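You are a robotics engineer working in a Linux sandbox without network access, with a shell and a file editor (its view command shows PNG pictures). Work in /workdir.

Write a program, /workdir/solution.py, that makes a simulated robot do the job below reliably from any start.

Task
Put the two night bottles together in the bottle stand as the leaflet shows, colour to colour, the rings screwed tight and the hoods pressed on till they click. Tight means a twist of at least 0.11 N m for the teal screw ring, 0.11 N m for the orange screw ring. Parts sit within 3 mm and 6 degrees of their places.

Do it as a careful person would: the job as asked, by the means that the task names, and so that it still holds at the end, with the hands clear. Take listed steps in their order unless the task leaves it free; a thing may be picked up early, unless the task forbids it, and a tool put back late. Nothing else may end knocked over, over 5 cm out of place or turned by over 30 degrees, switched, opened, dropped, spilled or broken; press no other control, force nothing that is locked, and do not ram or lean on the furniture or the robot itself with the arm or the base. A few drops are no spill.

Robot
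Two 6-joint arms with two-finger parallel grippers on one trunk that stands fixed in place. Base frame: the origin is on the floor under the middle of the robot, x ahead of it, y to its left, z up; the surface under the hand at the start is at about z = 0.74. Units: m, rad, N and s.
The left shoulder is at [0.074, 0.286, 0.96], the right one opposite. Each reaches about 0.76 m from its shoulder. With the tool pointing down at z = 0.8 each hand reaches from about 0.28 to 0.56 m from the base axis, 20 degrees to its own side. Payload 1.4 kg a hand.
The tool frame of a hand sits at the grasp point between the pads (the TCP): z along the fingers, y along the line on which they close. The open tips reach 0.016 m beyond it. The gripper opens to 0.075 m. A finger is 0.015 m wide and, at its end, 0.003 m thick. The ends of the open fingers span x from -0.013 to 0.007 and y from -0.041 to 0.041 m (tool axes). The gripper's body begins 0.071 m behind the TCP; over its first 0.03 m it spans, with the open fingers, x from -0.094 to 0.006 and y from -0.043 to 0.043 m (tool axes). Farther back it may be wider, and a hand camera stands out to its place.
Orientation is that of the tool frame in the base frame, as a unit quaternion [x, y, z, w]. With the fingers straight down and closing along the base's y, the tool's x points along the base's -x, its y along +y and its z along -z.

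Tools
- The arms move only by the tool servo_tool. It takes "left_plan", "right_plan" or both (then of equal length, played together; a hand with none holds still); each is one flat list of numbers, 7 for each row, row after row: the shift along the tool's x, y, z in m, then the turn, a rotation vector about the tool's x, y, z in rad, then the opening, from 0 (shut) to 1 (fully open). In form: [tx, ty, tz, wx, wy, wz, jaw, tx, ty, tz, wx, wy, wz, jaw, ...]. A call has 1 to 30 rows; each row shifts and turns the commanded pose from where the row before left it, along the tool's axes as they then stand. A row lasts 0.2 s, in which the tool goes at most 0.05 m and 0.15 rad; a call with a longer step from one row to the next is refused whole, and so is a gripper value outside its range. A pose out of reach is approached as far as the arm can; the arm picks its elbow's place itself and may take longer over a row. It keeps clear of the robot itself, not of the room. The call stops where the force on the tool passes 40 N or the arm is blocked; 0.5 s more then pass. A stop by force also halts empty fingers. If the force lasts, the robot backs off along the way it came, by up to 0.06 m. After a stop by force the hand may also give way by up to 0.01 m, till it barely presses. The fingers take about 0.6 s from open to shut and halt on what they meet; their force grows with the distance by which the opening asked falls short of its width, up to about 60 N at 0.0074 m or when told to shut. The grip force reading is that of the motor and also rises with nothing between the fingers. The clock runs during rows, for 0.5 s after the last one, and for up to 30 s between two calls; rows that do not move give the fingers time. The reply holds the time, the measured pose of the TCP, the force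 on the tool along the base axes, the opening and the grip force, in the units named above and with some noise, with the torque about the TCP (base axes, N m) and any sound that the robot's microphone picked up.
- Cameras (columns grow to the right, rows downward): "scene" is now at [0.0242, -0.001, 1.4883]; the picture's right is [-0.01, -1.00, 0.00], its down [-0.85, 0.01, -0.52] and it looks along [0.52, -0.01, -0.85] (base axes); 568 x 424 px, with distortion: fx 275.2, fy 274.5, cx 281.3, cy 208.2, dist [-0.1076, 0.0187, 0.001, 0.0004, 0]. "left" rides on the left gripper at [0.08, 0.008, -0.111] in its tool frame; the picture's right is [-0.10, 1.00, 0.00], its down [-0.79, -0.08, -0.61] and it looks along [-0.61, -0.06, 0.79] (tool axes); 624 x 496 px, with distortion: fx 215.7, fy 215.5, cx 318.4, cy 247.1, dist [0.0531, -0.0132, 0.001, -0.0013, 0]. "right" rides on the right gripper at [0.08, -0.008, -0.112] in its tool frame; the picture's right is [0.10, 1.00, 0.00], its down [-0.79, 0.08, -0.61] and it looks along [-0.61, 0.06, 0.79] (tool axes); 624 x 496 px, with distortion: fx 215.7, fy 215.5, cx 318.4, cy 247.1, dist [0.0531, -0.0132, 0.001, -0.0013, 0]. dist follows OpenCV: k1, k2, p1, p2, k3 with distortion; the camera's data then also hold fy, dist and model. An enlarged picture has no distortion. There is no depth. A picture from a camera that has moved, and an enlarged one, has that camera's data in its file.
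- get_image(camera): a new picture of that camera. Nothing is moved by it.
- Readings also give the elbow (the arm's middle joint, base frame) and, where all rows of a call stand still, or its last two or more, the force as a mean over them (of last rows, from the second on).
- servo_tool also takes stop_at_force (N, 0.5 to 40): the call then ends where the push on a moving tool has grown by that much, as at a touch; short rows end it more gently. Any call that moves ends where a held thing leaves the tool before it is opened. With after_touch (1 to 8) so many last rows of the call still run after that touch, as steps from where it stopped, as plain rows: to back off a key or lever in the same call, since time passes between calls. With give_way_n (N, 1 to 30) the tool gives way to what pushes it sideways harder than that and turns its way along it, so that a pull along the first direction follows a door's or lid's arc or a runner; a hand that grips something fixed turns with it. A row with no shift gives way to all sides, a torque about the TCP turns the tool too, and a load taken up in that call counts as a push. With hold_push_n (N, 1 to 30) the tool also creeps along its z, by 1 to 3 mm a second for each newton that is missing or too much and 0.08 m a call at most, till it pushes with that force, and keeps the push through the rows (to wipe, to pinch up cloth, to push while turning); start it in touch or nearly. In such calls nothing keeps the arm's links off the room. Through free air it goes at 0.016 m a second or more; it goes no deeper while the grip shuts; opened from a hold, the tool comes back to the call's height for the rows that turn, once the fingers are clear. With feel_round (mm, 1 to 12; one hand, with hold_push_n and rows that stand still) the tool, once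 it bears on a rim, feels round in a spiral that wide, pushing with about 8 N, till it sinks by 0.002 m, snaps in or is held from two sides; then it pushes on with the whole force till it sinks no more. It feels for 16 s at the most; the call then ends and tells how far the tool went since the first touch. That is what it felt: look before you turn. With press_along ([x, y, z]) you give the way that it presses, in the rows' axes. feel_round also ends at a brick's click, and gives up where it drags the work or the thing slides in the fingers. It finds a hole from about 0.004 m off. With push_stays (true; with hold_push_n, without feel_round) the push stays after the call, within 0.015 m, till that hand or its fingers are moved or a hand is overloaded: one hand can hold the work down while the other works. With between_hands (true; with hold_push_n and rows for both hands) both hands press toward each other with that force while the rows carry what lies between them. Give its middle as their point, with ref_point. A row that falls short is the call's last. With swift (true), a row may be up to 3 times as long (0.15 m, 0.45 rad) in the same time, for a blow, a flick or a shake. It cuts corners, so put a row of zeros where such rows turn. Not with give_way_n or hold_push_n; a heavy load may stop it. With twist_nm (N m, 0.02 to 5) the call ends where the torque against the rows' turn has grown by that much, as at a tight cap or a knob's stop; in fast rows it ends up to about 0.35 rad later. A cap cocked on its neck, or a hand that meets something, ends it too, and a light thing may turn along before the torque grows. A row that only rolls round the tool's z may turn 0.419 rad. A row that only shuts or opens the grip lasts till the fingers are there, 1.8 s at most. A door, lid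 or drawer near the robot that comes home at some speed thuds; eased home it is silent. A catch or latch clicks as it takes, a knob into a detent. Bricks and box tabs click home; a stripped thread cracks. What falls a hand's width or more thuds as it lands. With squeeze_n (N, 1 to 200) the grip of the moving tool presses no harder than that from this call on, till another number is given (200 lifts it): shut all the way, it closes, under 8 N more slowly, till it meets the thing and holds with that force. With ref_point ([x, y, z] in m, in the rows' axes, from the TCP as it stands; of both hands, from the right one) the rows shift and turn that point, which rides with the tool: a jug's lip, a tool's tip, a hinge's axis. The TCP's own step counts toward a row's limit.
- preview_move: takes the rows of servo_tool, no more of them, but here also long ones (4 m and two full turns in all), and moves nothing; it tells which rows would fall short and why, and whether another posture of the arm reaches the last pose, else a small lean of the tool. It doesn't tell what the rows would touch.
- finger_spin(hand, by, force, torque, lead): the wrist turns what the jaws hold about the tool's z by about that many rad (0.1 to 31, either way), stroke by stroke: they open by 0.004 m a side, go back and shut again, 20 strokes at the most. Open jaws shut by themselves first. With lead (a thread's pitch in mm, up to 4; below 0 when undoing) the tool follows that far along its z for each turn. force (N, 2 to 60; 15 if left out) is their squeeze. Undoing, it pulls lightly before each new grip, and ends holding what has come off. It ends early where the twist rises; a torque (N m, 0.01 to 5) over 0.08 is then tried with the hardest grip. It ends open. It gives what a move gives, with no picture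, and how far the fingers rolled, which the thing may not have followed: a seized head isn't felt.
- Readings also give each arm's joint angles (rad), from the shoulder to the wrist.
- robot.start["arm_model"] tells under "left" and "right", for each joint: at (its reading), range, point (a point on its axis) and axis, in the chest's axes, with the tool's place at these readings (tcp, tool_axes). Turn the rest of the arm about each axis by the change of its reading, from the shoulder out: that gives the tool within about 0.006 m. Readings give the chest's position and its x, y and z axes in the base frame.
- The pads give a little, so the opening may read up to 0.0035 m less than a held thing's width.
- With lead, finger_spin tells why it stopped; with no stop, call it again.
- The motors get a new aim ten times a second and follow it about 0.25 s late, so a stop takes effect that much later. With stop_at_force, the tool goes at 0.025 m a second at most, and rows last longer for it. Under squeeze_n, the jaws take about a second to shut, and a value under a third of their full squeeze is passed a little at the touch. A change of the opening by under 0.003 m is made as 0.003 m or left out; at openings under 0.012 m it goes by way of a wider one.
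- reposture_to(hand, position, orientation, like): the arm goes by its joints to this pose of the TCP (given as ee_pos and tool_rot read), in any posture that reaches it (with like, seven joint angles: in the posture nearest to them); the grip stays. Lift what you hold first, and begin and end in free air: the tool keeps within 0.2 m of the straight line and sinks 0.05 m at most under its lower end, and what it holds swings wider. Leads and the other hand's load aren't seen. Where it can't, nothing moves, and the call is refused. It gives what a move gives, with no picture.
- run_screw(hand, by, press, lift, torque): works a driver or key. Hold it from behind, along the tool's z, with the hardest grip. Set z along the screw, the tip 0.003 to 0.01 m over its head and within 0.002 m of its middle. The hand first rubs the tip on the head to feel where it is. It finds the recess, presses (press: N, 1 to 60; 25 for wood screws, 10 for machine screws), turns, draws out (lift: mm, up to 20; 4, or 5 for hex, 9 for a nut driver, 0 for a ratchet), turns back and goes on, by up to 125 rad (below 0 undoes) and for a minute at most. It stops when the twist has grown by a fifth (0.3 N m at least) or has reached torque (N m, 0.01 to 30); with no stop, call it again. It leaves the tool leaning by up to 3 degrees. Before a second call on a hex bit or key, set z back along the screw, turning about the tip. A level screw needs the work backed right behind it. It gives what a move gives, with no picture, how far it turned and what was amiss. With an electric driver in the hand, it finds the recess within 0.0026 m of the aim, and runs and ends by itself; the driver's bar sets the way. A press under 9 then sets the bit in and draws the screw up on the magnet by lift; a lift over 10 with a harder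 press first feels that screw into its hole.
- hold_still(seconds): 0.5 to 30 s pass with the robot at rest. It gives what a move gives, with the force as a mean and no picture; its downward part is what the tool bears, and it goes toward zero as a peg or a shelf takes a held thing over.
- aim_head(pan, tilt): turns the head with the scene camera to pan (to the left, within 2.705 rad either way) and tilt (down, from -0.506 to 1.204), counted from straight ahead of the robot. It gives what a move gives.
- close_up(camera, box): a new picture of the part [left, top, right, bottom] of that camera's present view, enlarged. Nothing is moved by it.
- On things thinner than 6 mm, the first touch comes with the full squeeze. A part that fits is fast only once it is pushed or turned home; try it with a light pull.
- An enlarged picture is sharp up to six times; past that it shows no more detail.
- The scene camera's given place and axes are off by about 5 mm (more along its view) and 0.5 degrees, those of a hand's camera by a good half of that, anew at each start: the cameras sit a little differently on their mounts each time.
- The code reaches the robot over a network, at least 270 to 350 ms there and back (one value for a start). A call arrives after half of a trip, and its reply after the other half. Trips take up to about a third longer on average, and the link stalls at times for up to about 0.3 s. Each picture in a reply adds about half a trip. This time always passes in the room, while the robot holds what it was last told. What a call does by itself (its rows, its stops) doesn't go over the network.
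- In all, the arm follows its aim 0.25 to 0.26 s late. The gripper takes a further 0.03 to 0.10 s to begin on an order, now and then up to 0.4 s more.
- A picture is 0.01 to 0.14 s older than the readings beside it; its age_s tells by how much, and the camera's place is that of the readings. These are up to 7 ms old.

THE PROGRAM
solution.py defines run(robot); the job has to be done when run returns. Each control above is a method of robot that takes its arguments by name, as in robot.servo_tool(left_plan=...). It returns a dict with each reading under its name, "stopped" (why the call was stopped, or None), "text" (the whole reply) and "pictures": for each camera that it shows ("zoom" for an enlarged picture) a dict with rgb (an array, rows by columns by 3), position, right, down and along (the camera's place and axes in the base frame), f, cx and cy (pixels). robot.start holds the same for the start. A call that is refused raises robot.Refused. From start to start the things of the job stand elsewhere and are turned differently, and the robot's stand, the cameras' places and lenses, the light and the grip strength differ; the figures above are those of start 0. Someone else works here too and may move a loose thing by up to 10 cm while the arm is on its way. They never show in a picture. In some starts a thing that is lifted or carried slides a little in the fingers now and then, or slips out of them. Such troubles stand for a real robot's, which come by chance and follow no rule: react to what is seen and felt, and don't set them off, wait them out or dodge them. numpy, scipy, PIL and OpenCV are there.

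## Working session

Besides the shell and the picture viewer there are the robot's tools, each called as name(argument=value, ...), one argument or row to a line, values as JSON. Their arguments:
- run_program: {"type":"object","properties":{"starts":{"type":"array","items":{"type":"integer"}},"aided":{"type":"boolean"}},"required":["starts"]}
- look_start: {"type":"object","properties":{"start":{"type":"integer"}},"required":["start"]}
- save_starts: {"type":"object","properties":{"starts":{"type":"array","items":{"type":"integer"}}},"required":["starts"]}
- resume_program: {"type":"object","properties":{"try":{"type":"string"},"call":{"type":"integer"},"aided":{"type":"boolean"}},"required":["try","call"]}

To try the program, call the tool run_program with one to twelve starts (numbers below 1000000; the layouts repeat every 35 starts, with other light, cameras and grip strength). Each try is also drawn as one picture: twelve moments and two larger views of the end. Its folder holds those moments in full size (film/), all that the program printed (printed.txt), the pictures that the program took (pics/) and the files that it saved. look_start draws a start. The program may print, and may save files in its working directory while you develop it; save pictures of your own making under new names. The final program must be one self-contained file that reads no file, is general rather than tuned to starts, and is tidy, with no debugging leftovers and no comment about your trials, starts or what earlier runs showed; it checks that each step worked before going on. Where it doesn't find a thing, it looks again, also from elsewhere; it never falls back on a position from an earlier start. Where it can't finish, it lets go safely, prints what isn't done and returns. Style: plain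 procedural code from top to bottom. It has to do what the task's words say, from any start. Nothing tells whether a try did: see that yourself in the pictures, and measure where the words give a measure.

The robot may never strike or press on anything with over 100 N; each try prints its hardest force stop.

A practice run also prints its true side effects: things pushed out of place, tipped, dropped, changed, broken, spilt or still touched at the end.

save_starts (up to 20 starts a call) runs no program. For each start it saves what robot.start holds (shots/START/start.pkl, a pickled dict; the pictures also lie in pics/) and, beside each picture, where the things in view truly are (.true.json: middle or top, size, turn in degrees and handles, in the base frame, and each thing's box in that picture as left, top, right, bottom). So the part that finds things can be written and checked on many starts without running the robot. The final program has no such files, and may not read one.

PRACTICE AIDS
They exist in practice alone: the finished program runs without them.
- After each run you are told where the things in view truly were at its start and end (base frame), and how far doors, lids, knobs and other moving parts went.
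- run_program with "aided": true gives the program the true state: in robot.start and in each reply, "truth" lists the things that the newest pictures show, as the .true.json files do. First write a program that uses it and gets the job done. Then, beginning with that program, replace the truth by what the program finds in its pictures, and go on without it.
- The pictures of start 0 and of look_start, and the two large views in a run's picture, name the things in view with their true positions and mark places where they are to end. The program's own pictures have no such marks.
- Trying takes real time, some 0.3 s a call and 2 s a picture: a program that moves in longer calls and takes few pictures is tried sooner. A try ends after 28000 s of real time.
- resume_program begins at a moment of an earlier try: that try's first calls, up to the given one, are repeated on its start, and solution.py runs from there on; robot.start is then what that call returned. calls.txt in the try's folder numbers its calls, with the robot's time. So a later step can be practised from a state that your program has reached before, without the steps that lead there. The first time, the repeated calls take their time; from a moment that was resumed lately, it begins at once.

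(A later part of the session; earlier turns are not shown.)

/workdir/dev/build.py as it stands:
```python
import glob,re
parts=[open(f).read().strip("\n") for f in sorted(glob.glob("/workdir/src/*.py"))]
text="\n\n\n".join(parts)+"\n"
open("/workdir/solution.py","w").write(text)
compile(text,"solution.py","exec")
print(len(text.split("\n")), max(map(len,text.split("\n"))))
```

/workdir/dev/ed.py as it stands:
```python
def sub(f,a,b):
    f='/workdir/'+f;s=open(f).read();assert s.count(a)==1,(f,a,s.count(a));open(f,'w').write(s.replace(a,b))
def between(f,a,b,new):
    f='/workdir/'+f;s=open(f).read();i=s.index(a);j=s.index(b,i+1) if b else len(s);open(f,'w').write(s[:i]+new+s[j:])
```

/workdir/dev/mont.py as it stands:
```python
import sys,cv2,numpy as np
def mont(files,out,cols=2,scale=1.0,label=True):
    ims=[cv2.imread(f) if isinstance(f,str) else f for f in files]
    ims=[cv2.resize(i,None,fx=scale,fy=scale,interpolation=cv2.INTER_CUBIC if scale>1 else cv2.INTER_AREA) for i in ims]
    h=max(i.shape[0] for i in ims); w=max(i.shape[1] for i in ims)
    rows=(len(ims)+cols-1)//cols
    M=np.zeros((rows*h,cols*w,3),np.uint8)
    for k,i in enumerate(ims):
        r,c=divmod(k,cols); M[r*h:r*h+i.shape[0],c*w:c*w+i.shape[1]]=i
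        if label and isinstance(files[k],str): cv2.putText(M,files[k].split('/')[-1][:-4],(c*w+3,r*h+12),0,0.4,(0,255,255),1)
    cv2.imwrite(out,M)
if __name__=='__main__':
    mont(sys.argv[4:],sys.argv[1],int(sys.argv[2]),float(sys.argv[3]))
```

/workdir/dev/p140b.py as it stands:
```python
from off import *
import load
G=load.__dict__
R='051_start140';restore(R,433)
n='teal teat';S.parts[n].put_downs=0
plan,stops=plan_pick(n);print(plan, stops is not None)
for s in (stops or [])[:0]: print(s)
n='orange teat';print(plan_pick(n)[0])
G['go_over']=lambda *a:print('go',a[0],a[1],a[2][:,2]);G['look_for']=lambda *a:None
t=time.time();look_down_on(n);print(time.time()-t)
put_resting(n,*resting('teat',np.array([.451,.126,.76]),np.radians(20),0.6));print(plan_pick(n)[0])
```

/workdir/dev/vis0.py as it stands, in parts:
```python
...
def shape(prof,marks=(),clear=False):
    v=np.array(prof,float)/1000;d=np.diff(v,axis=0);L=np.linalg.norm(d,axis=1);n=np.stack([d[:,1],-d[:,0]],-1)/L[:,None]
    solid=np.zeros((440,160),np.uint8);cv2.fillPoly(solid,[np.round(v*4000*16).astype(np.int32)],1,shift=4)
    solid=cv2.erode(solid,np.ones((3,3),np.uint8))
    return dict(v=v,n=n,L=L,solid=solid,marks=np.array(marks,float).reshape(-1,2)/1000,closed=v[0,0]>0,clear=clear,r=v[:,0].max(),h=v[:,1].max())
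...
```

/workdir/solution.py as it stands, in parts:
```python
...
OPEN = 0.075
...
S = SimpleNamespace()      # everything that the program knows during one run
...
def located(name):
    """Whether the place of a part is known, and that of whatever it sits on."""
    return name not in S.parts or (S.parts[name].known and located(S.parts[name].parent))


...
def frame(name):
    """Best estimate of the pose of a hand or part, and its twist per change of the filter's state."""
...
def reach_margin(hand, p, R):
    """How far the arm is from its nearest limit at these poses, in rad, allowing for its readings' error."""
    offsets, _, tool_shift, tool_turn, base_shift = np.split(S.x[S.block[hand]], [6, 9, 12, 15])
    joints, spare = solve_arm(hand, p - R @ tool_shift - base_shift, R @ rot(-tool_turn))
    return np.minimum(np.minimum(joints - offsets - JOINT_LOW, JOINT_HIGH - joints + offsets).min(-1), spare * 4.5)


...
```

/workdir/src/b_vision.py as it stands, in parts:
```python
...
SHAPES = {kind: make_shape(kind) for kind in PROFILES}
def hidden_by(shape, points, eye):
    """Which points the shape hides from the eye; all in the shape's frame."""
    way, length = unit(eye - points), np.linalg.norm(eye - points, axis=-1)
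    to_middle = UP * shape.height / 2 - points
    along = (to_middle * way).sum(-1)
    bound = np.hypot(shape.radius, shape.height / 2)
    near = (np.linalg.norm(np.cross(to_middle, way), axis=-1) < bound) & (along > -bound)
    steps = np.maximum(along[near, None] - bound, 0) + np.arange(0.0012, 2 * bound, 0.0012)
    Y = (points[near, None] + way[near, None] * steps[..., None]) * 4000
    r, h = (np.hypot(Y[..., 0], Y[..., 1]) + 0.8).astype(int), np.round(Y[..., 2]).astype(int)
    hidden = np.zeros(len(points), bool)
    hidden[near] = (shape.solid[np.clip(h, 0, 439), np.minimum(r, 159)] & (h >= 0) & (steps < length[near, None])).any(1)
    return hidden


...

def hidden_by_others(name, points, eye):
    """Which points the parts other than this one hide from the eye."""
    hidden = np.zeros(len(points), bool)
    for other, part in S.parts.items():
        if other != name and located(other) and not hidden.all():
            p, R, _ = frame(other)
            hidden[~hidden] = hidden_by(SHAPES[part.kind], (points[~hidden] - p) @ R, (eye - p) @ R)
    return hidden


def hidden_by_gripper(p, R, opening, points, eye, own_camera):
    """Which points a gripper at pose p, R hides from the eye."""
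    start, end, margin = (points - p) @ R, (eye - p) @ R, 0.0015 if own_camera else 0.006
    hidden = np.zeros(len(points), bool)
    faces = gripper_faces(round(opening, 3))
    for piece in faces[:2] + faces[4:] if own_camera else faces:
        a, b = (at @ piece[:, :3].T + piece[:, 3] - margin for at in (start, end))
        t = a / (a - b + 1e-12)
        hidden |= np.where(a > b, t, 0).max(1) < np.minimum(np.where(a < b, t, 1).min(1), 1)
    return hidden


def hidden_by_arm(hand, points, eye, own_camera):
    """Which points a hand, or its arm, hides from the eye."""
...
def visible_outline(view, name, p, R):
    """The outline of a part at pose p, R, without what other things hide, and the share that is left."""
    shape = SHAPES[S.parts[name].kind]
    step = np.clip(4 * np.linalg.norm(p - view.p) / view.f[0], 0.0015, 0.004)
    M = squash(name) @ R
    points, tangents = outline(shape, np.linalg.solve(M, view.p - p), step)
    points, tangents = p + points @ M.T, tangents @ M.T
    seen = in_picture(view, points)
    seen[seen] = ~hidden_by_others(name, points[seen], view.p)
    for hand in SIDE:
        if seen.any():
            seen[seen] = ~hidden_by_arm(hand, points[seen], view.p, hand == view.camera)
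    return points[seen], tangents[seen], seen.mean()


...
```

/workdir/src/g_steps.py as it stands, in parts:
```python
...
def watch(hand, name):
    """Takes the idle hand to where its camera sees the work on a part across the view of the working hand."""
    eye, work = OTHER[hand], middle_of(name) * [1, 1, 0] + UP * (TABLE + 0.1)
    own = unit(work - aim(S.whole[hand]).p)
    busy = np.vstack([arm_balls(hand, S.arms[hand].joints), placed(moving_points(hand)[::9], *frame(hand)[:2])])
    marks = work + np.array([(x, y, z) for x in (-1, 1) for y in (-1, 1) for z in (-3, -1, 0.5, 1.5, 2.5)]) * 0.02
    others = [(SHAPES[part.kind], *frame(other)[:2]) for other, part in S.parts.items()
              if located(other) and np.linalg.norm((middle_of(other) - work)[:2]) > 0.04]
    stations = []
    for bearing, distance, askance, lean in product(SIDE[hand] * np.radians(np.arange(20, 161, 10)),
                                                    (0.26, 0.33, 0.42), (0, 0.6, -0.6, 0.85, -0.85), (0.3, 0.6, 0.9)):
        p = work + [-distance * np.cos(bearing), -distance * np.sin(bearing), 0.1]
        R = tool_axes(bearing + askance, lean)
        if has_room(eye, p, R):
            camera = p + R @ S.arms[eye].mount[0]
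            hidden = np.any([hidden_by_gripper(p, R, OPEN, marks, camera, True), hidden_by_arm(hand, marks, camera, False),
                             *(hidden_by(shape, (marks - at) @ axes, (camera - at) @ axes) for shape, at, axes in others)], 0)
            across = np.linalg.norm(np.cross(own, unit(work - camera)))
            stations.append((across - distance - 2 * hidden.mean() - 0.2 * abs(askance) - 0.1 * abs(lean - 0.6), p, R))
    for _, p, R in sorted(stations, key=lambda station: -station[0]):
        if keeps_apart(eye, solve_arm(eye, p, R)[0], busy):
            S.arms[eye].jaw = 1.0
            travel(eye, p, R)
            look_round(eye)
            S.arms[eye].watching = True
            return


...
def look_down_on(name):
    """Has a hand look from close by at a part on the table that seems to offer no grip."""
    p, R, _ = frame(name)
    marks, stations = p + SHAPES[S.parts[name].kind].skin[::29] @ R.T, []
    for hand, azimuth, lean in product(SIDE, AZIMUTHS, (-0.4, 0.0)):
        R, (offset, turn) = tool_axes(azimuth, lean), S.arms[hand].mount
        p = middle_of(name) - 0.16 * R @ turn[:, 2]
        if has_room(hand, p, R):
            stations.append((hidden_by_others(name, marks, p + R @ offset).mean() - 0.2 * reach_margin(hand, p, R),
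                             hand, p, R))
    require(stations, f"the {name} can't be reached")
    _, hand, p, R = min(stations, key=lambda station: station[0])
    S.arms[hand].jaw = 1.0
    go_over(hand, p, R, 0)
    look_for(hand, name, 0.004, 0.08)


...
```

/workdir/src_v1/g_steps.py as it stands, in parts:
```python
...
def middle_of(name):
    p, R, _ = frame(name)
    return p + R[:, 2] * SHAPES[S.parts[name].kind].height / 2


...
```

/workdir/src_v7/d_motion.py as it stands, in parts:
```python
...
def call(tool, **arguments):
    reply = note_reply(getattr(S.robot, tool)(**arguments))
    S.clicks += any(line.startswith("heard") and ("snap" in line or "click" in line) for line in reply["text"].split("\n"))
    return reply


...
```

```bash
cd /workdir/dev; for n in 284 678 1477 1478; do sed -n ${n}p ../solution.py; done; python - <<'E'
from ed import *
sub('src/b_vision.py','''    hidden[near] = (shape.solid[np.clip(h, 0, 439), np.minimum(r, 159)] & (h >= 0) & (steps < length[near, None])).any(1)
''','''    inside = shape.solid[np.clip(h, 0, 439), np.minimum(r, 159)] & (h >= 0)
    hidden[near] = (inside & (steps < length[near, None])).any(1)
''')
sub('src/d_motion.py','''    S.clicks += any(line.startswith("heard") and ("snap" in line or "click" in line) for line in reply["text"].split("\\n"))
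''','''    sounds = " ".join(line for line in reply["text"].split("\\n") if line.startswith("heard"))
    S.clicks += "snap" in sounds or "click" in sounds
''')
sub('src/g_steps.py','''    others = [(SHAPES[part.kind], *frame(other)[:2]) for other, part in S.parts.items()
              if located(other) and np.linalg.norm((middle_of(other) - work)[:2]) > 0.04]
''','''    here = [other for other in S.parts if located(other) and np.linalg.norm((middle_of(other) - work)[:2]) < 0.04]
''')
sub('src/g_steps.py','''            hidden = np.any([hidden_by_gripper(p, R, OPEN, marks, camera, True), hidden_by_arm(hand, marks, camera, False),
                             *(hidden_by(shape, (marks - at) @ axes, (camera - at) @ axes) for shape, at, axes in others)], 0)
''','''            hidden = (hidden_by_gripper(p, R, OPEN, marks, camera, True) | hidden_by_arm(hand, marks, camera, False)
                      | hidden_by_parts(marks, camera, here))
''')
sub('src/g_steps.py','''hidden_by_others(name, marks, p + R @ offset).mean() - 0.2 * reach_margin(hand, p, R),
                             hand, p, R))''','''hidden - 0.2 * reach_margin(hand, p, R), hand, p, R))''')
sub('src/g_steps.py','''            stations.append((hidden - 0.2 * reach_margin''','''            hidden = hidden_by_parts(marks, p + R @ offset, [name]).mean()
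            stations.append((hidden - 0.2 * reach_margin''')
between('src/b_vision.py','def hidden_by_others','def hidden_by_gripper','''def hidden_by_parts(points, eye, skip):
    """Which points the known parts, but for those in skip, hide from the eye."""
    hidden = np.zeros(len(points), bool)
    for name, part in S.parts.items():
        if name not in skip and located(name) and not hidden.all():
            p, R, _ = frame(name)
            hidden[~hidden] = hidden_by(SHAPES[part.kind], (points[~hidden] - p) @ R, (eye - p) @ R)
    return hidden


''')
sub('src/b_vision.py','hidden_by_others(name, points[seen], view.p)','hidden_by_parts(points[seen], view.p, [name])')
E
cd ..; python dev/build.py; awk 'length>120 {print FNR": "length}' solution.py; python - <<'E'
import ast,builtins
src=open('/workdir/solution.py').read();t=ast.parse(src)
defined={n.name for n in t.body if isinstance(n,(ast.FunctionDef,ast.ClassDef))}
for n in t.body:
    if isinstance(n,ast.Assign):
        for x in ast.walk(n.targets[0]):
            if isinstance(x,ast.Name): defined.add(x.id)
used={x.id for x in ast.walk(t) if isinstance(x,ast.Name) and isinstance(x.ctx,ast.Load)}
print('unused',defined-used)
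stored={x.id for x in ast.walk(t) if isinstance(x,ast.Name) and isinstance(x.ctx,ast.Store)}|{a.arg for x in ast.walk(t) if isinstance(x,ast.arguments) for a in x.args+x.kwonlyargs+[y for y in (x.vararg,x.kwarg) if y]}|{x.name for x in ast.walk(t) if isinstance(x,(ast.FunctionDef,ast.ExceptHandler))}
print('undefined',used-defined-stored-set(dir(builtins)))
E
cd dev; python p140b.py; timeout 400 python watch1.py 051
```

```text
    hidden[near] = (shape.solid[np.clip(h, 0, 439), np.minimum(r, 159)] & (h >= 0) & (steps < length[near, None])).any(1)
    S.clicks += any(line.startswith("heard") and ("snap" in line or "click" in line) for line in reply["text"].split("\n"))
            hidden = np.any([hidden_by_gripper(p, R, OPEN, marks, camera, True), hidden_by_arm(hand, marks, camera, False),
                             *(hidden_by(shape, (marks - at) @ axes, (camera - at) @ axes) for shape, at, axes in others)], 0)
2006 120
unused {'run'}
undefined {'product', 'cv2', 'suppress', 'Rotation', 'cache', 'ConvexHull', 'SimpleNamespace', 'np'}
namespace(cost=np.float64(5.408173725273321), hand='right', grip='teat', opening=np.float64(0.056), index=(np.int64(13), np.int64(27))) True
None
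go left [0.4146 0.1986 0.8818] [ 0. -0. -1.]
0.24006104469299316
namespace(cost=np.float64(1.2392328237867931), hand='left', grip='teat', opening=np.float64(0.056), index=(np.int64(3), np.int64(3)))
60 mean [0.    0.    0.958 0.427 1.   ] hidden>0.3: 0.0 across<0.6 0.0 min across 0.6967576296501045
```

```bash
cd /workdir; sed -i -E 's/\btrials\b/results/g; s/\btrial\b/result/g' src/g_steps.py; grep -n -E "\bresults?\b" src/g_steps.py | cut -c1-150; python dev/build.py; cp solution.py dev/solution_v8.py; rm -rf src_v8; cp -r src src_v8
```

```text
26:    before, results = (S.x, S.P), []
33:        results.append((np.mean([fit.quality for fit in fits.values()] or [1]) - 0.08 * bool(number), fits, S.x, S.P))
34:        if results[-1][0] > PLAINLY:
36:    _, fits, S.x, S.P = max(results, key=lambda result: result[0])
149:    block, before, results = S.block[name], (S.x, S.P), []
158:        results.append((score, max((fit.quality for fit in fits if fit.good), default=0), S.x, S.P))
159:        if len(results) > 1 and max(result[0] for result in results) > enough:
161:    _, quality, *best = max(results, key=lambda result: result[0])
183:    results = [(max(quality() + 0.15, 0.42), *before, part.R)]
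190:            results.append((quality(), S.x, S.P, part.R))
191:    _, S.x, S.P, part.R = max(results, key=lambda result: result[0])
2006 120
```

run_program(
  starts=[224,225,226,227,228,229,230,231,232,233,234,235],
)

```text
start 224: the program ran to its end; ended at 1461 s after 680 calls; force stops 0; side effects: none; picture: runs/054_start224/film.png
truly, at the start (base frame, m): bottle stand middle [0.34, 0.022, 0.758], turned -37.0 degrees; teal wide bottle middle [0.575, 0.1, 0.79], turned 119.0 degrees; vent tube middle [0.332, 0.255, 0.779], turned 127.0 degrees; wide teat middle [0.51, 0.237, 0.759], turned -111.0 degrees; orange wide bottle middle [0.512, -0.208, 0.79], turned 40.0 degrees; vent tube middle [0.5, -0.393, 0.779], turned 81.0 degrees; wide teat middle [0.394, -0.222, 0.759], turned -95.0 degrees; teal screw ring middle [0.338, 0.222, 0.748], turned -115.0 degrees; teal bottle hood middle [0.637, 0.24, 0.767], turned -114.0 degrees; orange screw ring middle [0.711, -0.335, 0.748], turned -27.0 degrees; orange bottle hood middle [0.603, -0.249, 0.767], turned -85.0 degrees; tube holder middle [0.57, -0.05, 0.777], turned -90.0 degrees
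truly, at the end (base frame, m): bottle stand middle [0.34, 0.023, 0.758], turned -37.0 degrees; teal wide bottle middle [0.3, 0.061, 0.802], turned 68.0 degrees; vent tube middle [0.3, 0.062, 0.825], turned 93.0 degrees; orange wide bottle middle [0.389, -0.006, 0.802], turned 41.0 degrees; vent tube middle [0.389, -0.005, 0.825], turned 101.0 degrees; wide teat middle [0.388, -0.005, 0.873], turned 18.0 degrees; teal screw ring middle [0.3, 0.061, 0.852], turned 120.0 degrees; teal bottle hood middle [0.3, 0.061, 0.874], turned -154.0 degrees; orange screw ring middle [0.389, -0.006, 0.852], turned -104.0 degrees; orange bottle hood middle [0.389, -0.006, 0.874], turned -55.0 degrees
Both bottles are put together.

start 225: the program ran to its end; ended at 1511 s after 679 calls; force stops 0; side effects: none; picture: runs/054_start225/film.png
truly, at the start (base frame, m): bottle stand middle [0.511, 0.097, 0.758], turned -91.0 degrees; teal wide bottle middle [0.373, 0.337, 0.79], turned 5.0 degrees; vent tube middle [0.558, 0.302, 0.779], turned 151.0 degrees; wide teat middle [0.435, 0.251, 0.759], turned 151.0 degrees; orange wide bottle middle [0.619, -0.089, 0.79], turned -179.0 degrees; vent tube middle [0.409, 0.157, 0.779], turned -51.0 degrees; wide teat middle [0.419, -0.225, 0.759], turned -145.0 degrees; teal screw ring middle [0.378, 0.066, 0.748], turned -56.0 degrees; teal bottle hood middle [0.716, 0.383, 0.767], turned -43.0 degrees; orange screw ring middle [0.394, -0.052, 0.748], turned 149.0 degrees; orange bottle hood middle [0.597, -0.19, 0.767], turned 22.0 degrees; tube holder middle [0.62, 0.1, 0.777], turned -90.0 degrees
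truly, at the end (base frame, m): bottle stand middle [0.512, 0.098, 0.758], turned -91.0 degrees; teal wide bottle middle [0.52, 0.154, 0.802], turned 72.0 degrees; vent tube middle [0.518, 0.041, 0.825], turned 93.0 degrees; orange wide bottle middle [0.518, 0.042, 0.802], turned -176.0 degrees; vent tube middle [0.52, 0.154, 0.825], turned -65.0 degrees; wide teat middle [0.518, 0.041, 0.873], turned -136.0 degrees; teal screw ring middle [0.52, 0.154, 0.852], turned -138.0 degrees; teal bottle hood middle [0.52, 0.154, 0.874], turned -68.0 degrees; orange screw ring middle [0.518, 0.042, 0.852], turned 59.0 degrees; orange bottle hood middle [0.518, 0.042, 0.874], turned 52.0 degrees
Both bottles are put together.

start 226: the program ran to its end; ended at 1580 s after 738 calls; force stops 0; side effects: none; picture: runs/054_start226/film.png
truly, at the start (base frame, m): bottle stand middle [0.489, -0.048, 0.758], turned -12.0 degrees; teal wide bottle middle [0.691, 0.105, 0.79], turned -114.0 degrees; vent tube middle [0.572, 0.208, 0.779], turned 162.0 degrees; wide teat middle [0.52, 0.087, 0.759], turned -5.0 degrees; orange wide bottle middle [0.619, -0.219, 0.79], turned 60.0 degrees; vent tube middle [0.564, -0.337, 0.779], turned 18.0 degrees; wide teat middle [0.496, -0.227, 0.759], turned 167.0 degrees; teal screw ring middle [0.41, 0.085, 0.748], turned -71.0 degrees; teal bottle hood middle [0.631, 0.331, 0.767], turned -34.0 degrees; orange screw ring middle [0.561, -0.329, 0.748], turned -21.0 degrees; orange bottle hood middle [0.394, -0.245, 0.767], turned -63.0 degrees
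truly, at the end (base frame, m): bottle stand middle [0.489, -0.048, 0.758], turned -12.0 degrees; teal wide bottle middle [0.436, -0.029, 0.802], turned -157.0 degrees; vent tube middle [0.437, -0.028, 0.825], turned 122.0 degrees; orange wide bottle middle [0.545, -0.053, 0.802], turned 53.0 degrees; vent tube middle [0.544, -0.053, 0.825], turned 20.0 degrees; wide teat middle [0.544, -0.052, 0.873], turned 134.0 degrees; teal screw ring middle [0.436, -0.029, 0.852], turned 177.0 degrees; teal bottle hood middle [0.436, -0.029, 0.874], turned -70.0 degrees; orange screw ring middle [0.545, -0.053, 0.852], turned -107.0 degrees; orange bottle hood middle [0.545, -0.053, 0.874], turned -43.0 degrees
Both bottles are put together.

start 227: the program ran to its end; ended at 1581 s after 733 calls; force stops 0; side effects: none; picture: runs/054_start227/film.png
truly, at the start (base frame, m): bottle stand middle [0.518, 0.042, 0.758], turned -89.0 degrees; teal wide bottle middle [0.601, 0.223, 0.79], turned 95.0 degrees; vent tube middle [0.405, -0.002, 0.779], turned -66.0 degrees; wide teat middle [0.358, 0.146, 0.759], turned 69.0 degrees; orange wide bottle middle [0.644, -0.153, 0.79], turned 39.0 degrees; vent tube middle [0.468, -0.275, 0.779], turned 62.0 degrees; wide teat middle [0.399, -0.095, 0.759], turned 119.0 degrees; teal screw ring middle [0.411, 0.359, 0.748], turned -69.0 degrees; teal bottle hood middle [0.559, 0.341, 0.767], turned -169.0 degrees; orange screw ring middle [0.534, -0.17, 0.748], turned 165.0 degrees; orange bottle hood middle [0.572, -0.291, 0.767], turned 95.0 degrees; tube holder middle [0.62, 0.05, 0.777], turned -90.0 degrees
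truly, at the end (base frame, m): bottle stand middle [0.519, 0.044, 0.758], turned -89.0 degrees; teal wide bottle middle [0.526, 0.099, 0.802], turned 72.0 degrees; vent tube middle [0.526, 0.099, 0.825], turned -48.0 degrees; orange wide bottle middle [0.526, -0.011, 0.802], turned 41.0 degrees; vent tube middle [0.527, -0.012, 0.825], turned 70.0 degrees; wide teat middle [0.527, -0.011, 0.873], turned 98.0 degrees; teal screw ring middle [0.526, 0.099, 0.852], turned 159.0 degrees; teal bottle hood middle [0.526, 0.099, 0.874], turned 172.0 degrees; orange screw ring middle [0.526, -0.011, 0.852], turned 66.0 degrees; orange bottle hood middle [0.526, -0.011, 0.874], turned 125.0 degrees
Both bottles are put together.

start 228: the program ran to its end; ended at 1720 s after 802 calls; force stops 0; side effects: none; picture: runs/054_start228/film.png
truly, at the start (base frame, m): bottle stand middle [0.377, 0.006, 0.758], turned -146.0 degrees; teal wide bottle middle [0.595, 0.14, 0.79], turned 55.0 degrees; vent tube middle [0.35, -0.168, 0.779], turned 46.0 degrees; wide teat middle [0.516, 0.175, 0.759], turned 170.0 degrees; orange wide bottle middle [0.566, -0.147, 0.79], turned -116.0 degrees; vent tube middle [0.657, -0.262, 0.779], turned -43.0 degrees; wide teat middle [0.469, -0.312, 0.759], turned 78.0 degrees; teal screw ring middle [0.388, 0.279, 0.748], turned 36.0 degrees; teal bottle hood middle [0.57, 0.285, 0.767], turned -54.0 degrees; orange screw ring middle [0.548, -0.237, 0.748], turned 76.0 degrees; orange bottle hood middle [0.467, -0.17, 0.767], turned -87.0 degrees; tube holder middle [0.57, 0.0, 0.777], turned -90.0 degrees
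truly, at the end (base frame, m): bottle stand middle [0.377, 0.007, 0.758], turned -146.0 degrees; teal wide bottle middle [0.427, 0.032, 0.802], turned 131.0 degrees; vent tube middle [0.336, -0.029, 0.825], turned 53.0 degrees; orange wide bottle middle [0.335, -0.029, 0.802], turned -100.0 degrees; vent tube middle [0.426, 0.032, 0.825], turned -21.0 degrees; wide teat middle [0.335, -0.028, 0.873], turned 114.0 degrees; teal screw ring middle [0.427, 0.032, 0.852], turned 155.0 degrees; teal bottle hood middle [0.427, 0.032, 0.874], turned -93.0 degrees; orange screw ring middle [0.335, -0.029, 0.852], turned 13.0 degrees; orange bottle hood middle [0.335, -0.029, 0.874], turned -57.0 degrees
the teal bottle does not go down into its place
the teal bottle does not show in the left hand
the orange ring is not where it should be
Both bottles are put together.

start 229: the program ran to its end; ended at 1426 s after 651 calls; force stops 0; side effects: none; picture: runs/054_start229/film.png
truly, at the start (base frame, m): bottle stand middle [0.404, 0.012, 0.758], turned 98.0 degrees; teal wide bottle middle [0.553, 0.338, 0.79], turned 7.0 degrees; vent tube middle [0.646, 0.031, 0.754], turned 36.0 degrees; wide teat middle [0.424, 0.349, 0.759], turned 139.0 degrees; orange wide bottle middle [0.629, -0.105, 0.79], turned -88.0 degrees; vent tube middle [0.359, -0.152, 0.779], turned 19.0 degrees; wide teat middle [0.522, -0.059, 0.759], turned 160.0 degrees; teal screw ring middle [0.323, 0.3, 0.748], turned -116.0 degrees; teal bottle hood middle [0.51, 0.225, 0.767], turned 44.0 degrees; orange screw ring middle [0.452, -0.274, 0.748], turned -78.0 degrees; orange bottle hood middle [0.455, -0.184, 0.767], turned -86.0 degrees; tube holder middle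 [0.576, 0.103, 0.777], turned -98.0 degrees
truly, at the end (base frame, m): bottle stand middle [0.405, 0.012, 0.758], turned 98.0 degrees; teal wide bottle middle [0.406, -0.043, 0.802], turned -61.0 degrees; vent tube middle [0.392, 0.069, 0.825], turned 140.0 degrees; wide teat middle [0.392, 0.068, 0.873], turned 88.0 degrees; orange wide bottle middle [0.391, 0.068, 0.802], turned -70.0 degrees; vent tube middle [0.406, -0.043, 0.825], turned 8.0 degrees; teal screw ring middle [0.406, -0.043, 0.852], turned 51.0 degrees; teal bottle hood middle [0.406, -0.043, 0.874], turned 13.0 degrees; orange screw ring middle [0.391, 0.068, 0.852], turned -130.0 degrees; orange bottle hood middle [0.391, 0.068, 0.874], turned -56.0 degrees
Both bottles are put together.

start 230: the program ran to its end; ended at 1489 s after 715 calls; force stops 0; side effects: none; picture: runs/054_start230/film.png
truly, at the start (base frame, m): bottle stand middle [0.364, 0.185, 0.758], turned -180.0 degrees; teal wide bottle middle [0.598, 0.268, 0.79], turned -65.0 degrees; vent tube middle [0.403, 0.077, 0.779], turned -64.0 degrees; wide teat middle [0.38, 0.411, 0.759], turned 87.0 degrees; orange wide bottle middle [0.473, -0.049, 0.79], turned -111.0 degrees; vent tube middle [0.402, 0.285, 0.779], turned 109.0 degrees; wide teat middle [0.309, -0.017, 0.759], turned -39.0 degrees; teal screw ring middle [0.64, 0.49, 0.748], turned -101.0 degrees; teal bottle hood middle [0.482, 0.305, 0.767], turned -78.0 degrees; orange screw ring middle [0.603, -0.08, 0.748], turned 111.0 degrees; orange bottle hood middle [0.568, -0.236, 0.767], turned 26.0 degrees; tube holder middle [0.57, 0.15, 0.777], turned -90.0 degrees
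truly, at the end (base frame, m): bottle stand middle [0.364, 0.186, 0.758], turned 180.0 degrees; teal wide bottle middle [0.42, 0.179, 0.802], turned -101.0 degrees; vent tube middle [0.42, 0.18, 0.825], turned -78.0 degrees; wide teat middle [0.308, 0.18, 0.873], turned 19.0 degrees; orange wide bottle middle [0.308, 0.181, 0.802], turned -149.0 degrees; vent tube middle [0.308, 0.179, 0.825], turned 60.0 degrees; teal screw ring middle [0.42, 0.179, 0.852], turned 106.0 degrees; teal bottle hood middle [0.42, 0.179, 0.874], turned -98.0 degrees; orange screw ring middle [0.308, 0.181, 0.852], turned 74.0 degrees; orange bottle hood middle [0.308, 0.181, 0.874], turned 75.0 degrees
Both bottles are put together.

start 231: the program ran to its end; ended at 1450 s after 661 calls; force stops 0; side effects: none; picture: runs/054_start231/film.png
truly, at the start (base frame, m): bottle stand middle [0.304, -0.018, 0.758], turned -90.0 degrees; teal wide bottle middle [0.349, 0.162, 0.79], turned -172.0 degrees; vent tube middle [0.389, 0.35, 0.779], turned -153.0 degrees; wide teat middle [0.519, 0.239, 0.759], turned 66.0 degrees; orange wide bottle middle [0.501, -0.153, 0.79], turned -65.0 degrees; vent tube middle [0.567, 0.144, 0.779], turned 112.0 degrees; wide teat middle [0.539, -0.026, 0.759], turned 178.0 degrees; teal screw ring middle [0.446, 0.437, 0.748], turned -98.0 degrees; teal bottle hood middle [0.605, 0.27, 0.767], turned 156.0 degrees; orange screw ring middle [0.311, -0.245, 0.748], turned -14.0 degrees; orange bottle hood middle [0.611, -0.298, 0.767], turned 0.0 degrees; tube holder middle [0.521, 0.112, 0.777], turned -81.0 degrees
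truly, at the end (base frame, m): bottle stand middle [0.304, -0.018, 0.758], turned -90.0 degrees; teal wide bottle middle [0.311, 0.04, 0.802], turned 154.0 degrees; vent tube middle [0.311, 0.039, 0.825], turned 130.0 degrees; orange wide bottle middle [0.309, -0.074, 0.802], turned -174.0 degrees; vent tube middle [0.309, -0.074, 0.825], turned 50.0 degrees; wide teat middle [0.309, -0.073, 0.873], turned 167.0 degrees; teal screw ring middle [0.311, 0.04, 0.852], turned 98.0 degrees; teal bottle hood middle [0.311, 0.04, 0.874], turned 108.0 degrees; orange screw ring middle [0.309, -0.074, 0.852], turned -122.0 degrees; orange bottle hood middle [0.309, -0.074, 0.874], turned 39.0 degrees
Both bottles are put together.

start 232: the program ran to its end; ended at 1449 s after 683 calls; force stops 0; side effects: none; picture: runs/054_start232/film.png
truly, at the start (base frame, m): bottle stand middle [0.406, 0.069, 0.758], turned 179.0 degrees; teal wide bottle middle [0.544, 0.405, 0.79], turned 59.0 degrees; vent tube middle [0.658, 0.136, 0.779], turned -56.0 degrees; wide teat middle [0.401, 0.194, 0.759], turned -47.0 degrees; orange wide bottle middle [0.432, -0.195, 0.79], turned -123.0 degrees; vent tube middle [0.569, -0.108, 0.754], turned 93.0 degrees; wide teat middle [0.574, 0.114, 0.759], turned -16.0 degrees; teal screw ring middle [0.426, 0.317, 0.748], turned 90.0 degrees; teal bottle hood middle [0.582, 0.242, 0.767], turned -103.0 degrees; orange screw ring middle [0.476, -0.076, 0.748], turned 163.0 degrees; orange bottle hood middle [0.518, -0.267, 0.767], turned -2.0 degrees
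truly, at the end (base frame, m): bottle stand middle [0.406, 0.069, 0.758], turned 179.0 degrees; teal wide bottle middle [0.463, 0.063, 0.802], turned 6.0 degrees; vent tube middle [0.35, 0.063, 0.825], turned -114.0 degrees; wide teat middle [0.351, 0.062, 0.873], turned -107.0 degrees; orange wide bottle middle [0.35, 0.063, 0.802], turned -116.0 degrees; vent tube middle [0.463, 0.063, 0.825], turned -147.0 degrees; teal screw ring middle [0.463, 0.063, 0.852], turned -34.0 degrees; teal bottle hood middle [0.463, 0.063, 0.874], turned -123.0 degrees; orange screw ring middle [0.35, 0.063, 0.852], turned 68.0 degrees; orange bottle hood middle [0.35, 0.063, 0.874], turned 48.0 degrees
the teal ring is not where it should be
Both bottles are put together.

start 233: the program ran to its end; ended at 1435 s after 683 calls; force stops 0; side effects: none; picture: runs/054_start233/film.png
truly, at the start (base frame, m): bottle stand middle [0.454, 0.05, 0.758], turned -90.0 degrees; teal wide bottle middle [0.301, 0.3, 0.79], turned -26.0 degrees; vent tube middle [0.55, 0.126, 0.779], turned -102.0 degrees; wide teat middle [0.356, 0.027, 0.759], turned -36.0 degrees; orange wide bottle middle [0.466, -0.109, 0.79], turned 3.0 degrees; vent tube middle [0.446, 0.261, 0.779], turned 160.0 degrees; wide teat middle [0.488, -0.193, 0.759], turned 84.0 degrees; teal screw ring middle [0.521, 0.377, 0.748], turned 10.0 degrees; teal bottle hood middle [0.529, 0.262, 0.767], turned 166.0 degrees; orange screw ring middle [0.346, -0.142, 0.748], turned -103.0 degrees; orange bottle hood middle [0.352, -0.318, 0.767], turned 21.0 degrees; tube holder middle [0.571, 0.04, 0.777], turned -88.0 degrees
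truly, at the end (base frame, m): bottle stand middle [0.454, 0.05, 0.758], turned -90.0 degrees; teal wide bottle middle [0.46, 0.107, 0.802], turned 30.0 degrees; vent tube middle [0.46, -0.006, 0.825], turned -133.0 degrees; orange wide bottle middle [0.46, -0.005, 0.802], turned -10.0 degrees; vent tube middle [0.459, 0.108, 0.825], turned 129.0 degrees; wide teat middle [0.46, -0.006, 0.873], turned 88.0 degrees; teal screw ring middle [0.46, 0.107, 0.852], turned -123.0 degrees; teal bottle hood middle [0.46, 0.107, 0.874], turned 146.0 degrees; orange screw ring middle [0.46, -0.005, 0.852], turned 172.0 degrees; orange bottle hood middle [0.46, -0.005, 0.874], turned 26.0 degrees
Both bottles are put together.

start 234: the program ran to its end; ended at 1707 s after 769 calls; force stops 0; side effects: none; picture: runs/054_start234/film.png
truly, at the start (base frame, m): bottle stand middle [0.454, -0.05, 0.758], turned -90.0 degrees; teal wide bottle middle [0.361, 0.262, 0.79], turned 50.0 degrees; vent tube middle [0.618, -0.249, 0.779], turned 83.0 degrees; wide teat middle [0.363, 0.083, 0.759], turned 85.0 degrees; orange wide bottle middle [0.491, -0.208, 0.79], turned -73.0 degrees; vent tube middle [0.337, -0.317, 0.779], turned -26.0 degrees; wide teat middle [0.316, -0.07, 0.759], turned -6.0 degrees; teal screw ring middle [0.513, 0.283, 0.748], turned 137.0 degrees; teal bottle hood middle [0.611, 0.242, 0.767], turned -64.0 degrees; orange screw ring middle [0.305, -0.271, 0.748], turned -162.0 degrees; orange bottle hood middle [0.491, -0.32, 0.767], turned 57.0 degrees; tube holder middle [0.57, -0.05, 0.777], turned -90.0 degrees
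truly, at the end (base frame, m): bottle stand middle [0.454, -0.05, 0.758], turned -90.0 degrees; teal wide bottle middle [0.462, 0.007, 0.802], turned 8.0 degrees; vent tube middle [0.461, 0.008, 0.825], turned -21.0 degrees; orange wide bottle middle [0.461, -0.107, 0.802], turned -72.0 degrees; vent tube middle [0.461, -0.108, 0.825], turned -16.0 degrees; wide teat middle [0.462, -0.107, 0.873], turned -150.0 degrees; teal screw ring middle [0.462, 0.007, 0.852], turned -6.0 degrees; teal bottle hood middle [0.462, 0.007, 0.874], turned -94.0 degrees; orange screw ring middle [0.461, -0.107, 0.852], turned 0.0 degrees; orange bottle hood middle [0.461, -0.107, 0.874], turned 87.0 degrees
the jaws did not close on the teal tube as they should
Both bottles are put together.

start 235: the program ran to its end; ended at 1461 s after 690 calls; force stops 0; side effects: none; picture: runs/054_start235/film.png
truly, at the start (base frame, m): bottle stand middle [0.335, 0.131, 0.758], turned 59.0 degrees; teal wide bottle middle [0.51, 0.267, 0.79], turned -15.0 degrees; vent tube middle [0.596, 0.352, 0.779], turned 173.0 degrees; wide teat middle [0.35, 0.345, 0.759], turned -79.0 degrees; orange wide bottle middle [0.263, -0.114, 0.79], turned -20.0 degrees; vent tube middle [0.38, -0.03, 0.779], turned 175.0 degrees; wide teat middle [0.452, -0.102, 0.759], turned -139.0 degrees; teal screw ring middle [0.422, 0.465, 0.748], turned -55.0 degrees; teal bottle hood middle [0.598, 0.462, 0.767], turned 169.0 degrees; orange screw ring middle [0.456, -0.23, 0.748], turned 173.0 degrees; orange bottle hood middle [0.653, -0.136, 0.767], turned 6.0 degrees; tube holder middle [0.57, 0.1, 0.777], turned -90.0 degrees
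truly, at the end (base frame, m): bottle stand middle [0.336, 0.131, 0.758], turned 59.0 degrees; teal wide bottle middle [0.303, 0.087, 0.802], turned -169.0 degrees; vent tube middle [0.359, 0.184, 0.825], turned 134.0 degrees; wide teat middle [0.359, 0.184, 0.873], turned -120.0 degrees; orange wide bottle middle [0.36, 0.183, 0.802], turned 15.0 degrees; vent tube middle [0.303, 0.088, 0.825], turned 161.0 degrees; teal screw ring middle [0.303, 0.087, 0.852], turned 130.0 degrees; teal bottle hood middle [0.303, 0.087, 0.874], turned 99.0 degrees; orange screw ring middle [0.36, 0.183, 0.852], turned 119.0 degrees; orange bottle hood middle [0.36, 0.183, 0.874], turned 75.0 degrees
Both bottles are put together.
```

```bash
cd /workdir; cmp solution.py dev/solution_v8.py && echo same; ls runs/054_start228 runs/054_start228/film; python - <<'E'
import cv2,glob,sys
sys.path.insert(0,'dev')
from mont import mont
im=cv2.imread('runs/054_start228/film.png');print(im.shape)
E
```

```text
same
runs/054_start228:
calls.txt
film
film.png
pics
printed.txt
solution.py

runs/054_start228/film:
00_0s.png
01_55s.png
02_104s.png
03_167s.png
04_264s.png
05_405s.png
06_621s.png
07_770s.png
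08_954s.png
09_1178s.png
10_1422s.png
11_1720s.png
(1000, 1280, 3)
```

View /workdir/runs/054_start228/film.png

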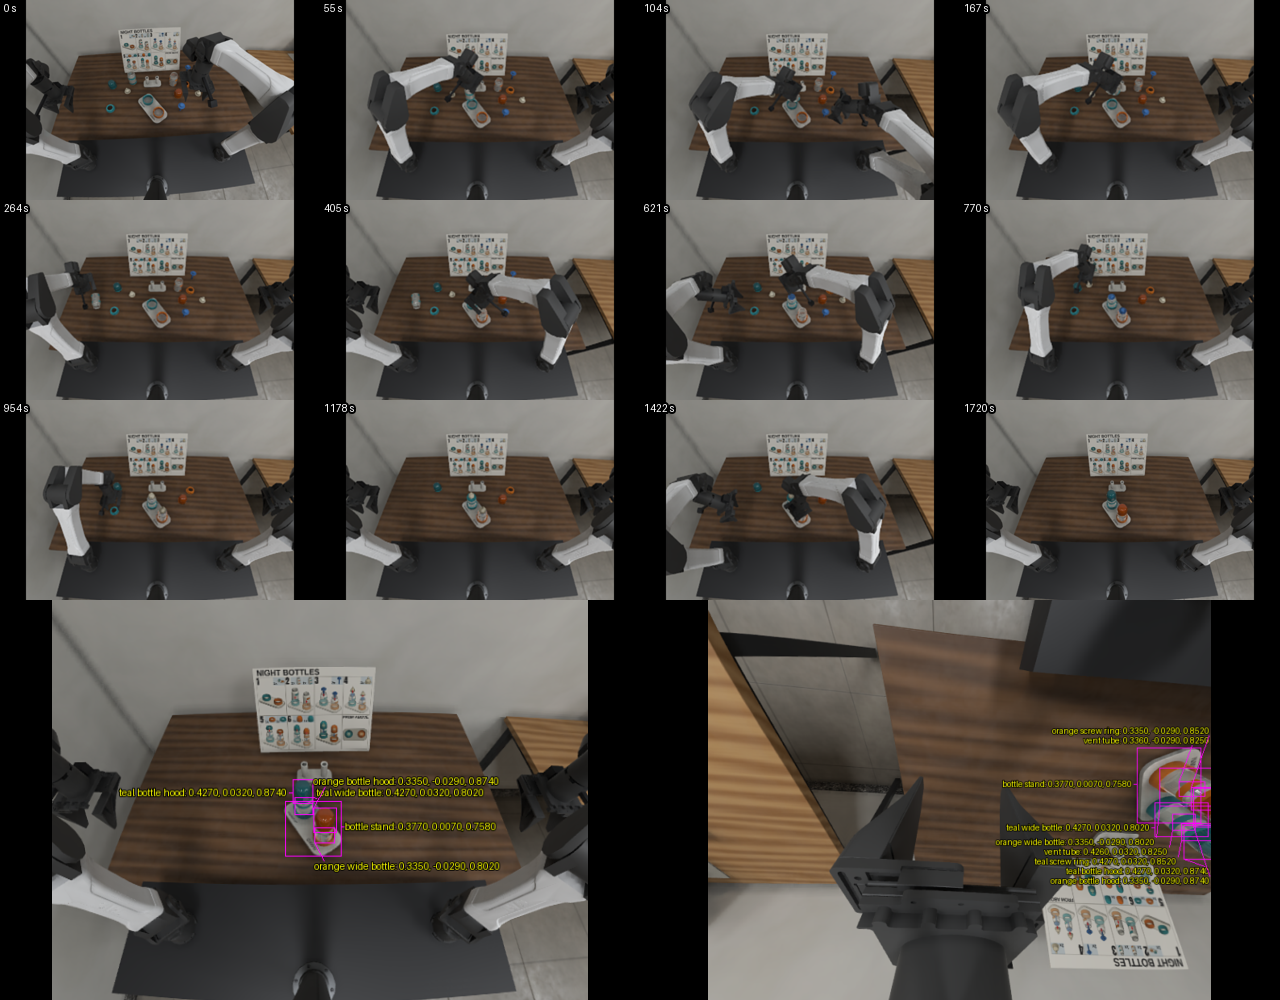

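```bash
cd /workdir && cmp solution.py dev/solution_v8.py && echo same && wc solution.py && ls runs | tail -15 && cat runs/054_start228/printed.txt | head -60 && echo ------- && cat runs/054_start234/printed.txt | head -60
```

```text
same
 2005 12851 97046 solution.py
051_start153
052_start150
053_start140
054_start224
054_start225
054_start226
054_start227
054_start228
054_start229
054_start230
054_start231
054_start232
054_start233
054_start234
054_start235
the teal bottle does not go down into its place
the teal bottle does not show in the left hand
the orange ring is not where it should be
Both bottles are put together.
-------
the jaws did not close on the teal tube as they should
Both bottles are put together.
```

```bash
cd /workdir && ls runs/054_start228 runs/054_start228/film && ls runs/054_start228/pics | head -80 && head -90 runs/054_start228/calls.txt | cut -c1-220
```

```text
runs/054_start228:
calls.txt
film
film.png
pics
printed.txt
solution.py

runs/054_start228/film:
00_0s.png
01_55s.png
02_104s.png
03_167s.png
04_264s.png
05_405s.png
06_621s.png
07_770s.png
08_954s.png
09_1178s.png
10_1422s.png
11_1720s.png
000_left.json
000_left.png
000_right.json
000_right.png
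000_scene.json
000_scene.png
003_zoom.json
003_zoom.png
006_zoom.json
006_zoom.png
009_scene.json
009_scene.png
010_zoom.json
010_zoom.png
011_zoom.json
011_zoom.png
012_zoom.json
012_zoom.png
015_left.json
015_left.png
018_zoom.json
018_zoom.png
022_zoom.json
022_zoom.png
028_zoom.json
028_zoom.png
036_left.json
036_left.png
039_right.json
039_right.png
040_zoom.json
040_zoom.png
041_zoom.json
041_zoom.png
050_zoom.json
050_zoom.png
051_zoom.json
051_zoom.png
061_zoom.json
061_zoom.png
062_zoom.json
062_zoom.png
066_zoom.json
066_zoom.png
067_zoom.json
067_zoom.png
076_zoom.json
076_zoom.png
077_zoom.json
077_zoom.png
083_zoom.json
083_zoom.png
084_zoom.json
084_zoom.png
104_zoom.json
104_zoom.png
105_zoom.json
105_zoom.png
114_scene.json
114_scene.png
115_zoom.json
115_zoom.png
116_zoom.json
116_zoom.png
117_zoom.json
117_zoom.png
119_left.json
119_left.png
122_right.json
122_right.png
123_zoom.json
123_zoom.png
124_zoom.json
124_zoom.png
131_scene.json
131_scene.png
132_zoom.json
132_zoom.png
133_zoom.json
133_zoom.png
1 1.3 s aim_head
2 3.4 s servo_tool
3 3.7 s close_up
4 7.7 s servo_tool
5 8.0 s close_up
6 10.4 s servo_tool
7 12.5 s servo_tool
8 12.9 s get_image
9 13.5 s close_up
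10 14.0 s close_up
11 14.5 s close_up
12 24.9 s servo_tool
13 25.3 s get_image
14 28.1 s servo_tool
15 29.9 s servo_tool
16 30.2 s close_up
17 32.8 s servo_tool
18 35.0 s servo_tool
19 35.3 s close_up
20 37.7 s servo_tool
21 39.7 s servo_tool
22 41.8 s servo_tool
23 42.1 s close_up
24 44.3 s servo_tool
25 46.1 s servo_tool
26 49.3 s servo_tool
27 52.1 s servo_tool
28 55.3 s servo_tool
29 55.6 s get_image
30 62.1 s servo_tool
31 62.5 s get_image
32 63.3 s close_up
33 63.7 s close_up
34 67.4 s servo_tool
35 69.6 s servo_tool
36 71.8 s servo_tool
37 74.1 s servo_tool
38 76.3 s servo_tool
39 78.5 s servo_tool
40 78.9 s close_up
41 79.4 s close_up
42 82.0 s servo_tool
43 83.9 s servo_tool
44 85.7 s servo_tool
45 87.5 s servo_tool
46 89.7 s servo_tool
47 91.7 s servo_tool
48 92.1 s close_up
49 92.6 s close_up
50 96.4 s servo_tool
51 98.2 s servo_tool
52 98.6 s close_up
53 99.1 s close_up
54 102.5 s servo_tool
55 104.3 s servo_tool
56 106.1 s servo_tool
57 108.0 s servo_tool
58 109.6 s servo_tool
59 111.7 s servo_tool
60 112.0 s close_up
61 112.5 s close_up
62 116.5 s servo_tool
63 118.3 s servo_tool
64 120.2 s servo_tool
65 121.9 s servo_tool
66 122.3 s close_up
67 122.7 s close_up
68 126.1 s servo_tool
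69 127.9 s servo_tool
70 129.8 s servo_tool
71 131.4 s servo_tool
72 133.4 s servo_tool
73 135.2 s servo_tool
74 137.1 s servo_tool
75 138.9 s servo_tool
76 140.7 s servo_tool
77 142.7 s servo_tool
78 144.6 s servo_tool
79 146.4 s servo_tool
80 148.4 s servo_tool
81 150.2 s servo_tool
82 152.3 s servo_tool
83 152.6 s close_up
84 153.1 s close_up
85 156.7 s servo_tool
86 158.7 s servo_tool
87 161.1 s servo_tool
88 162.6 s servo_tool
89 167.2 s servo_tool
90 172.9 s servo_tool
```

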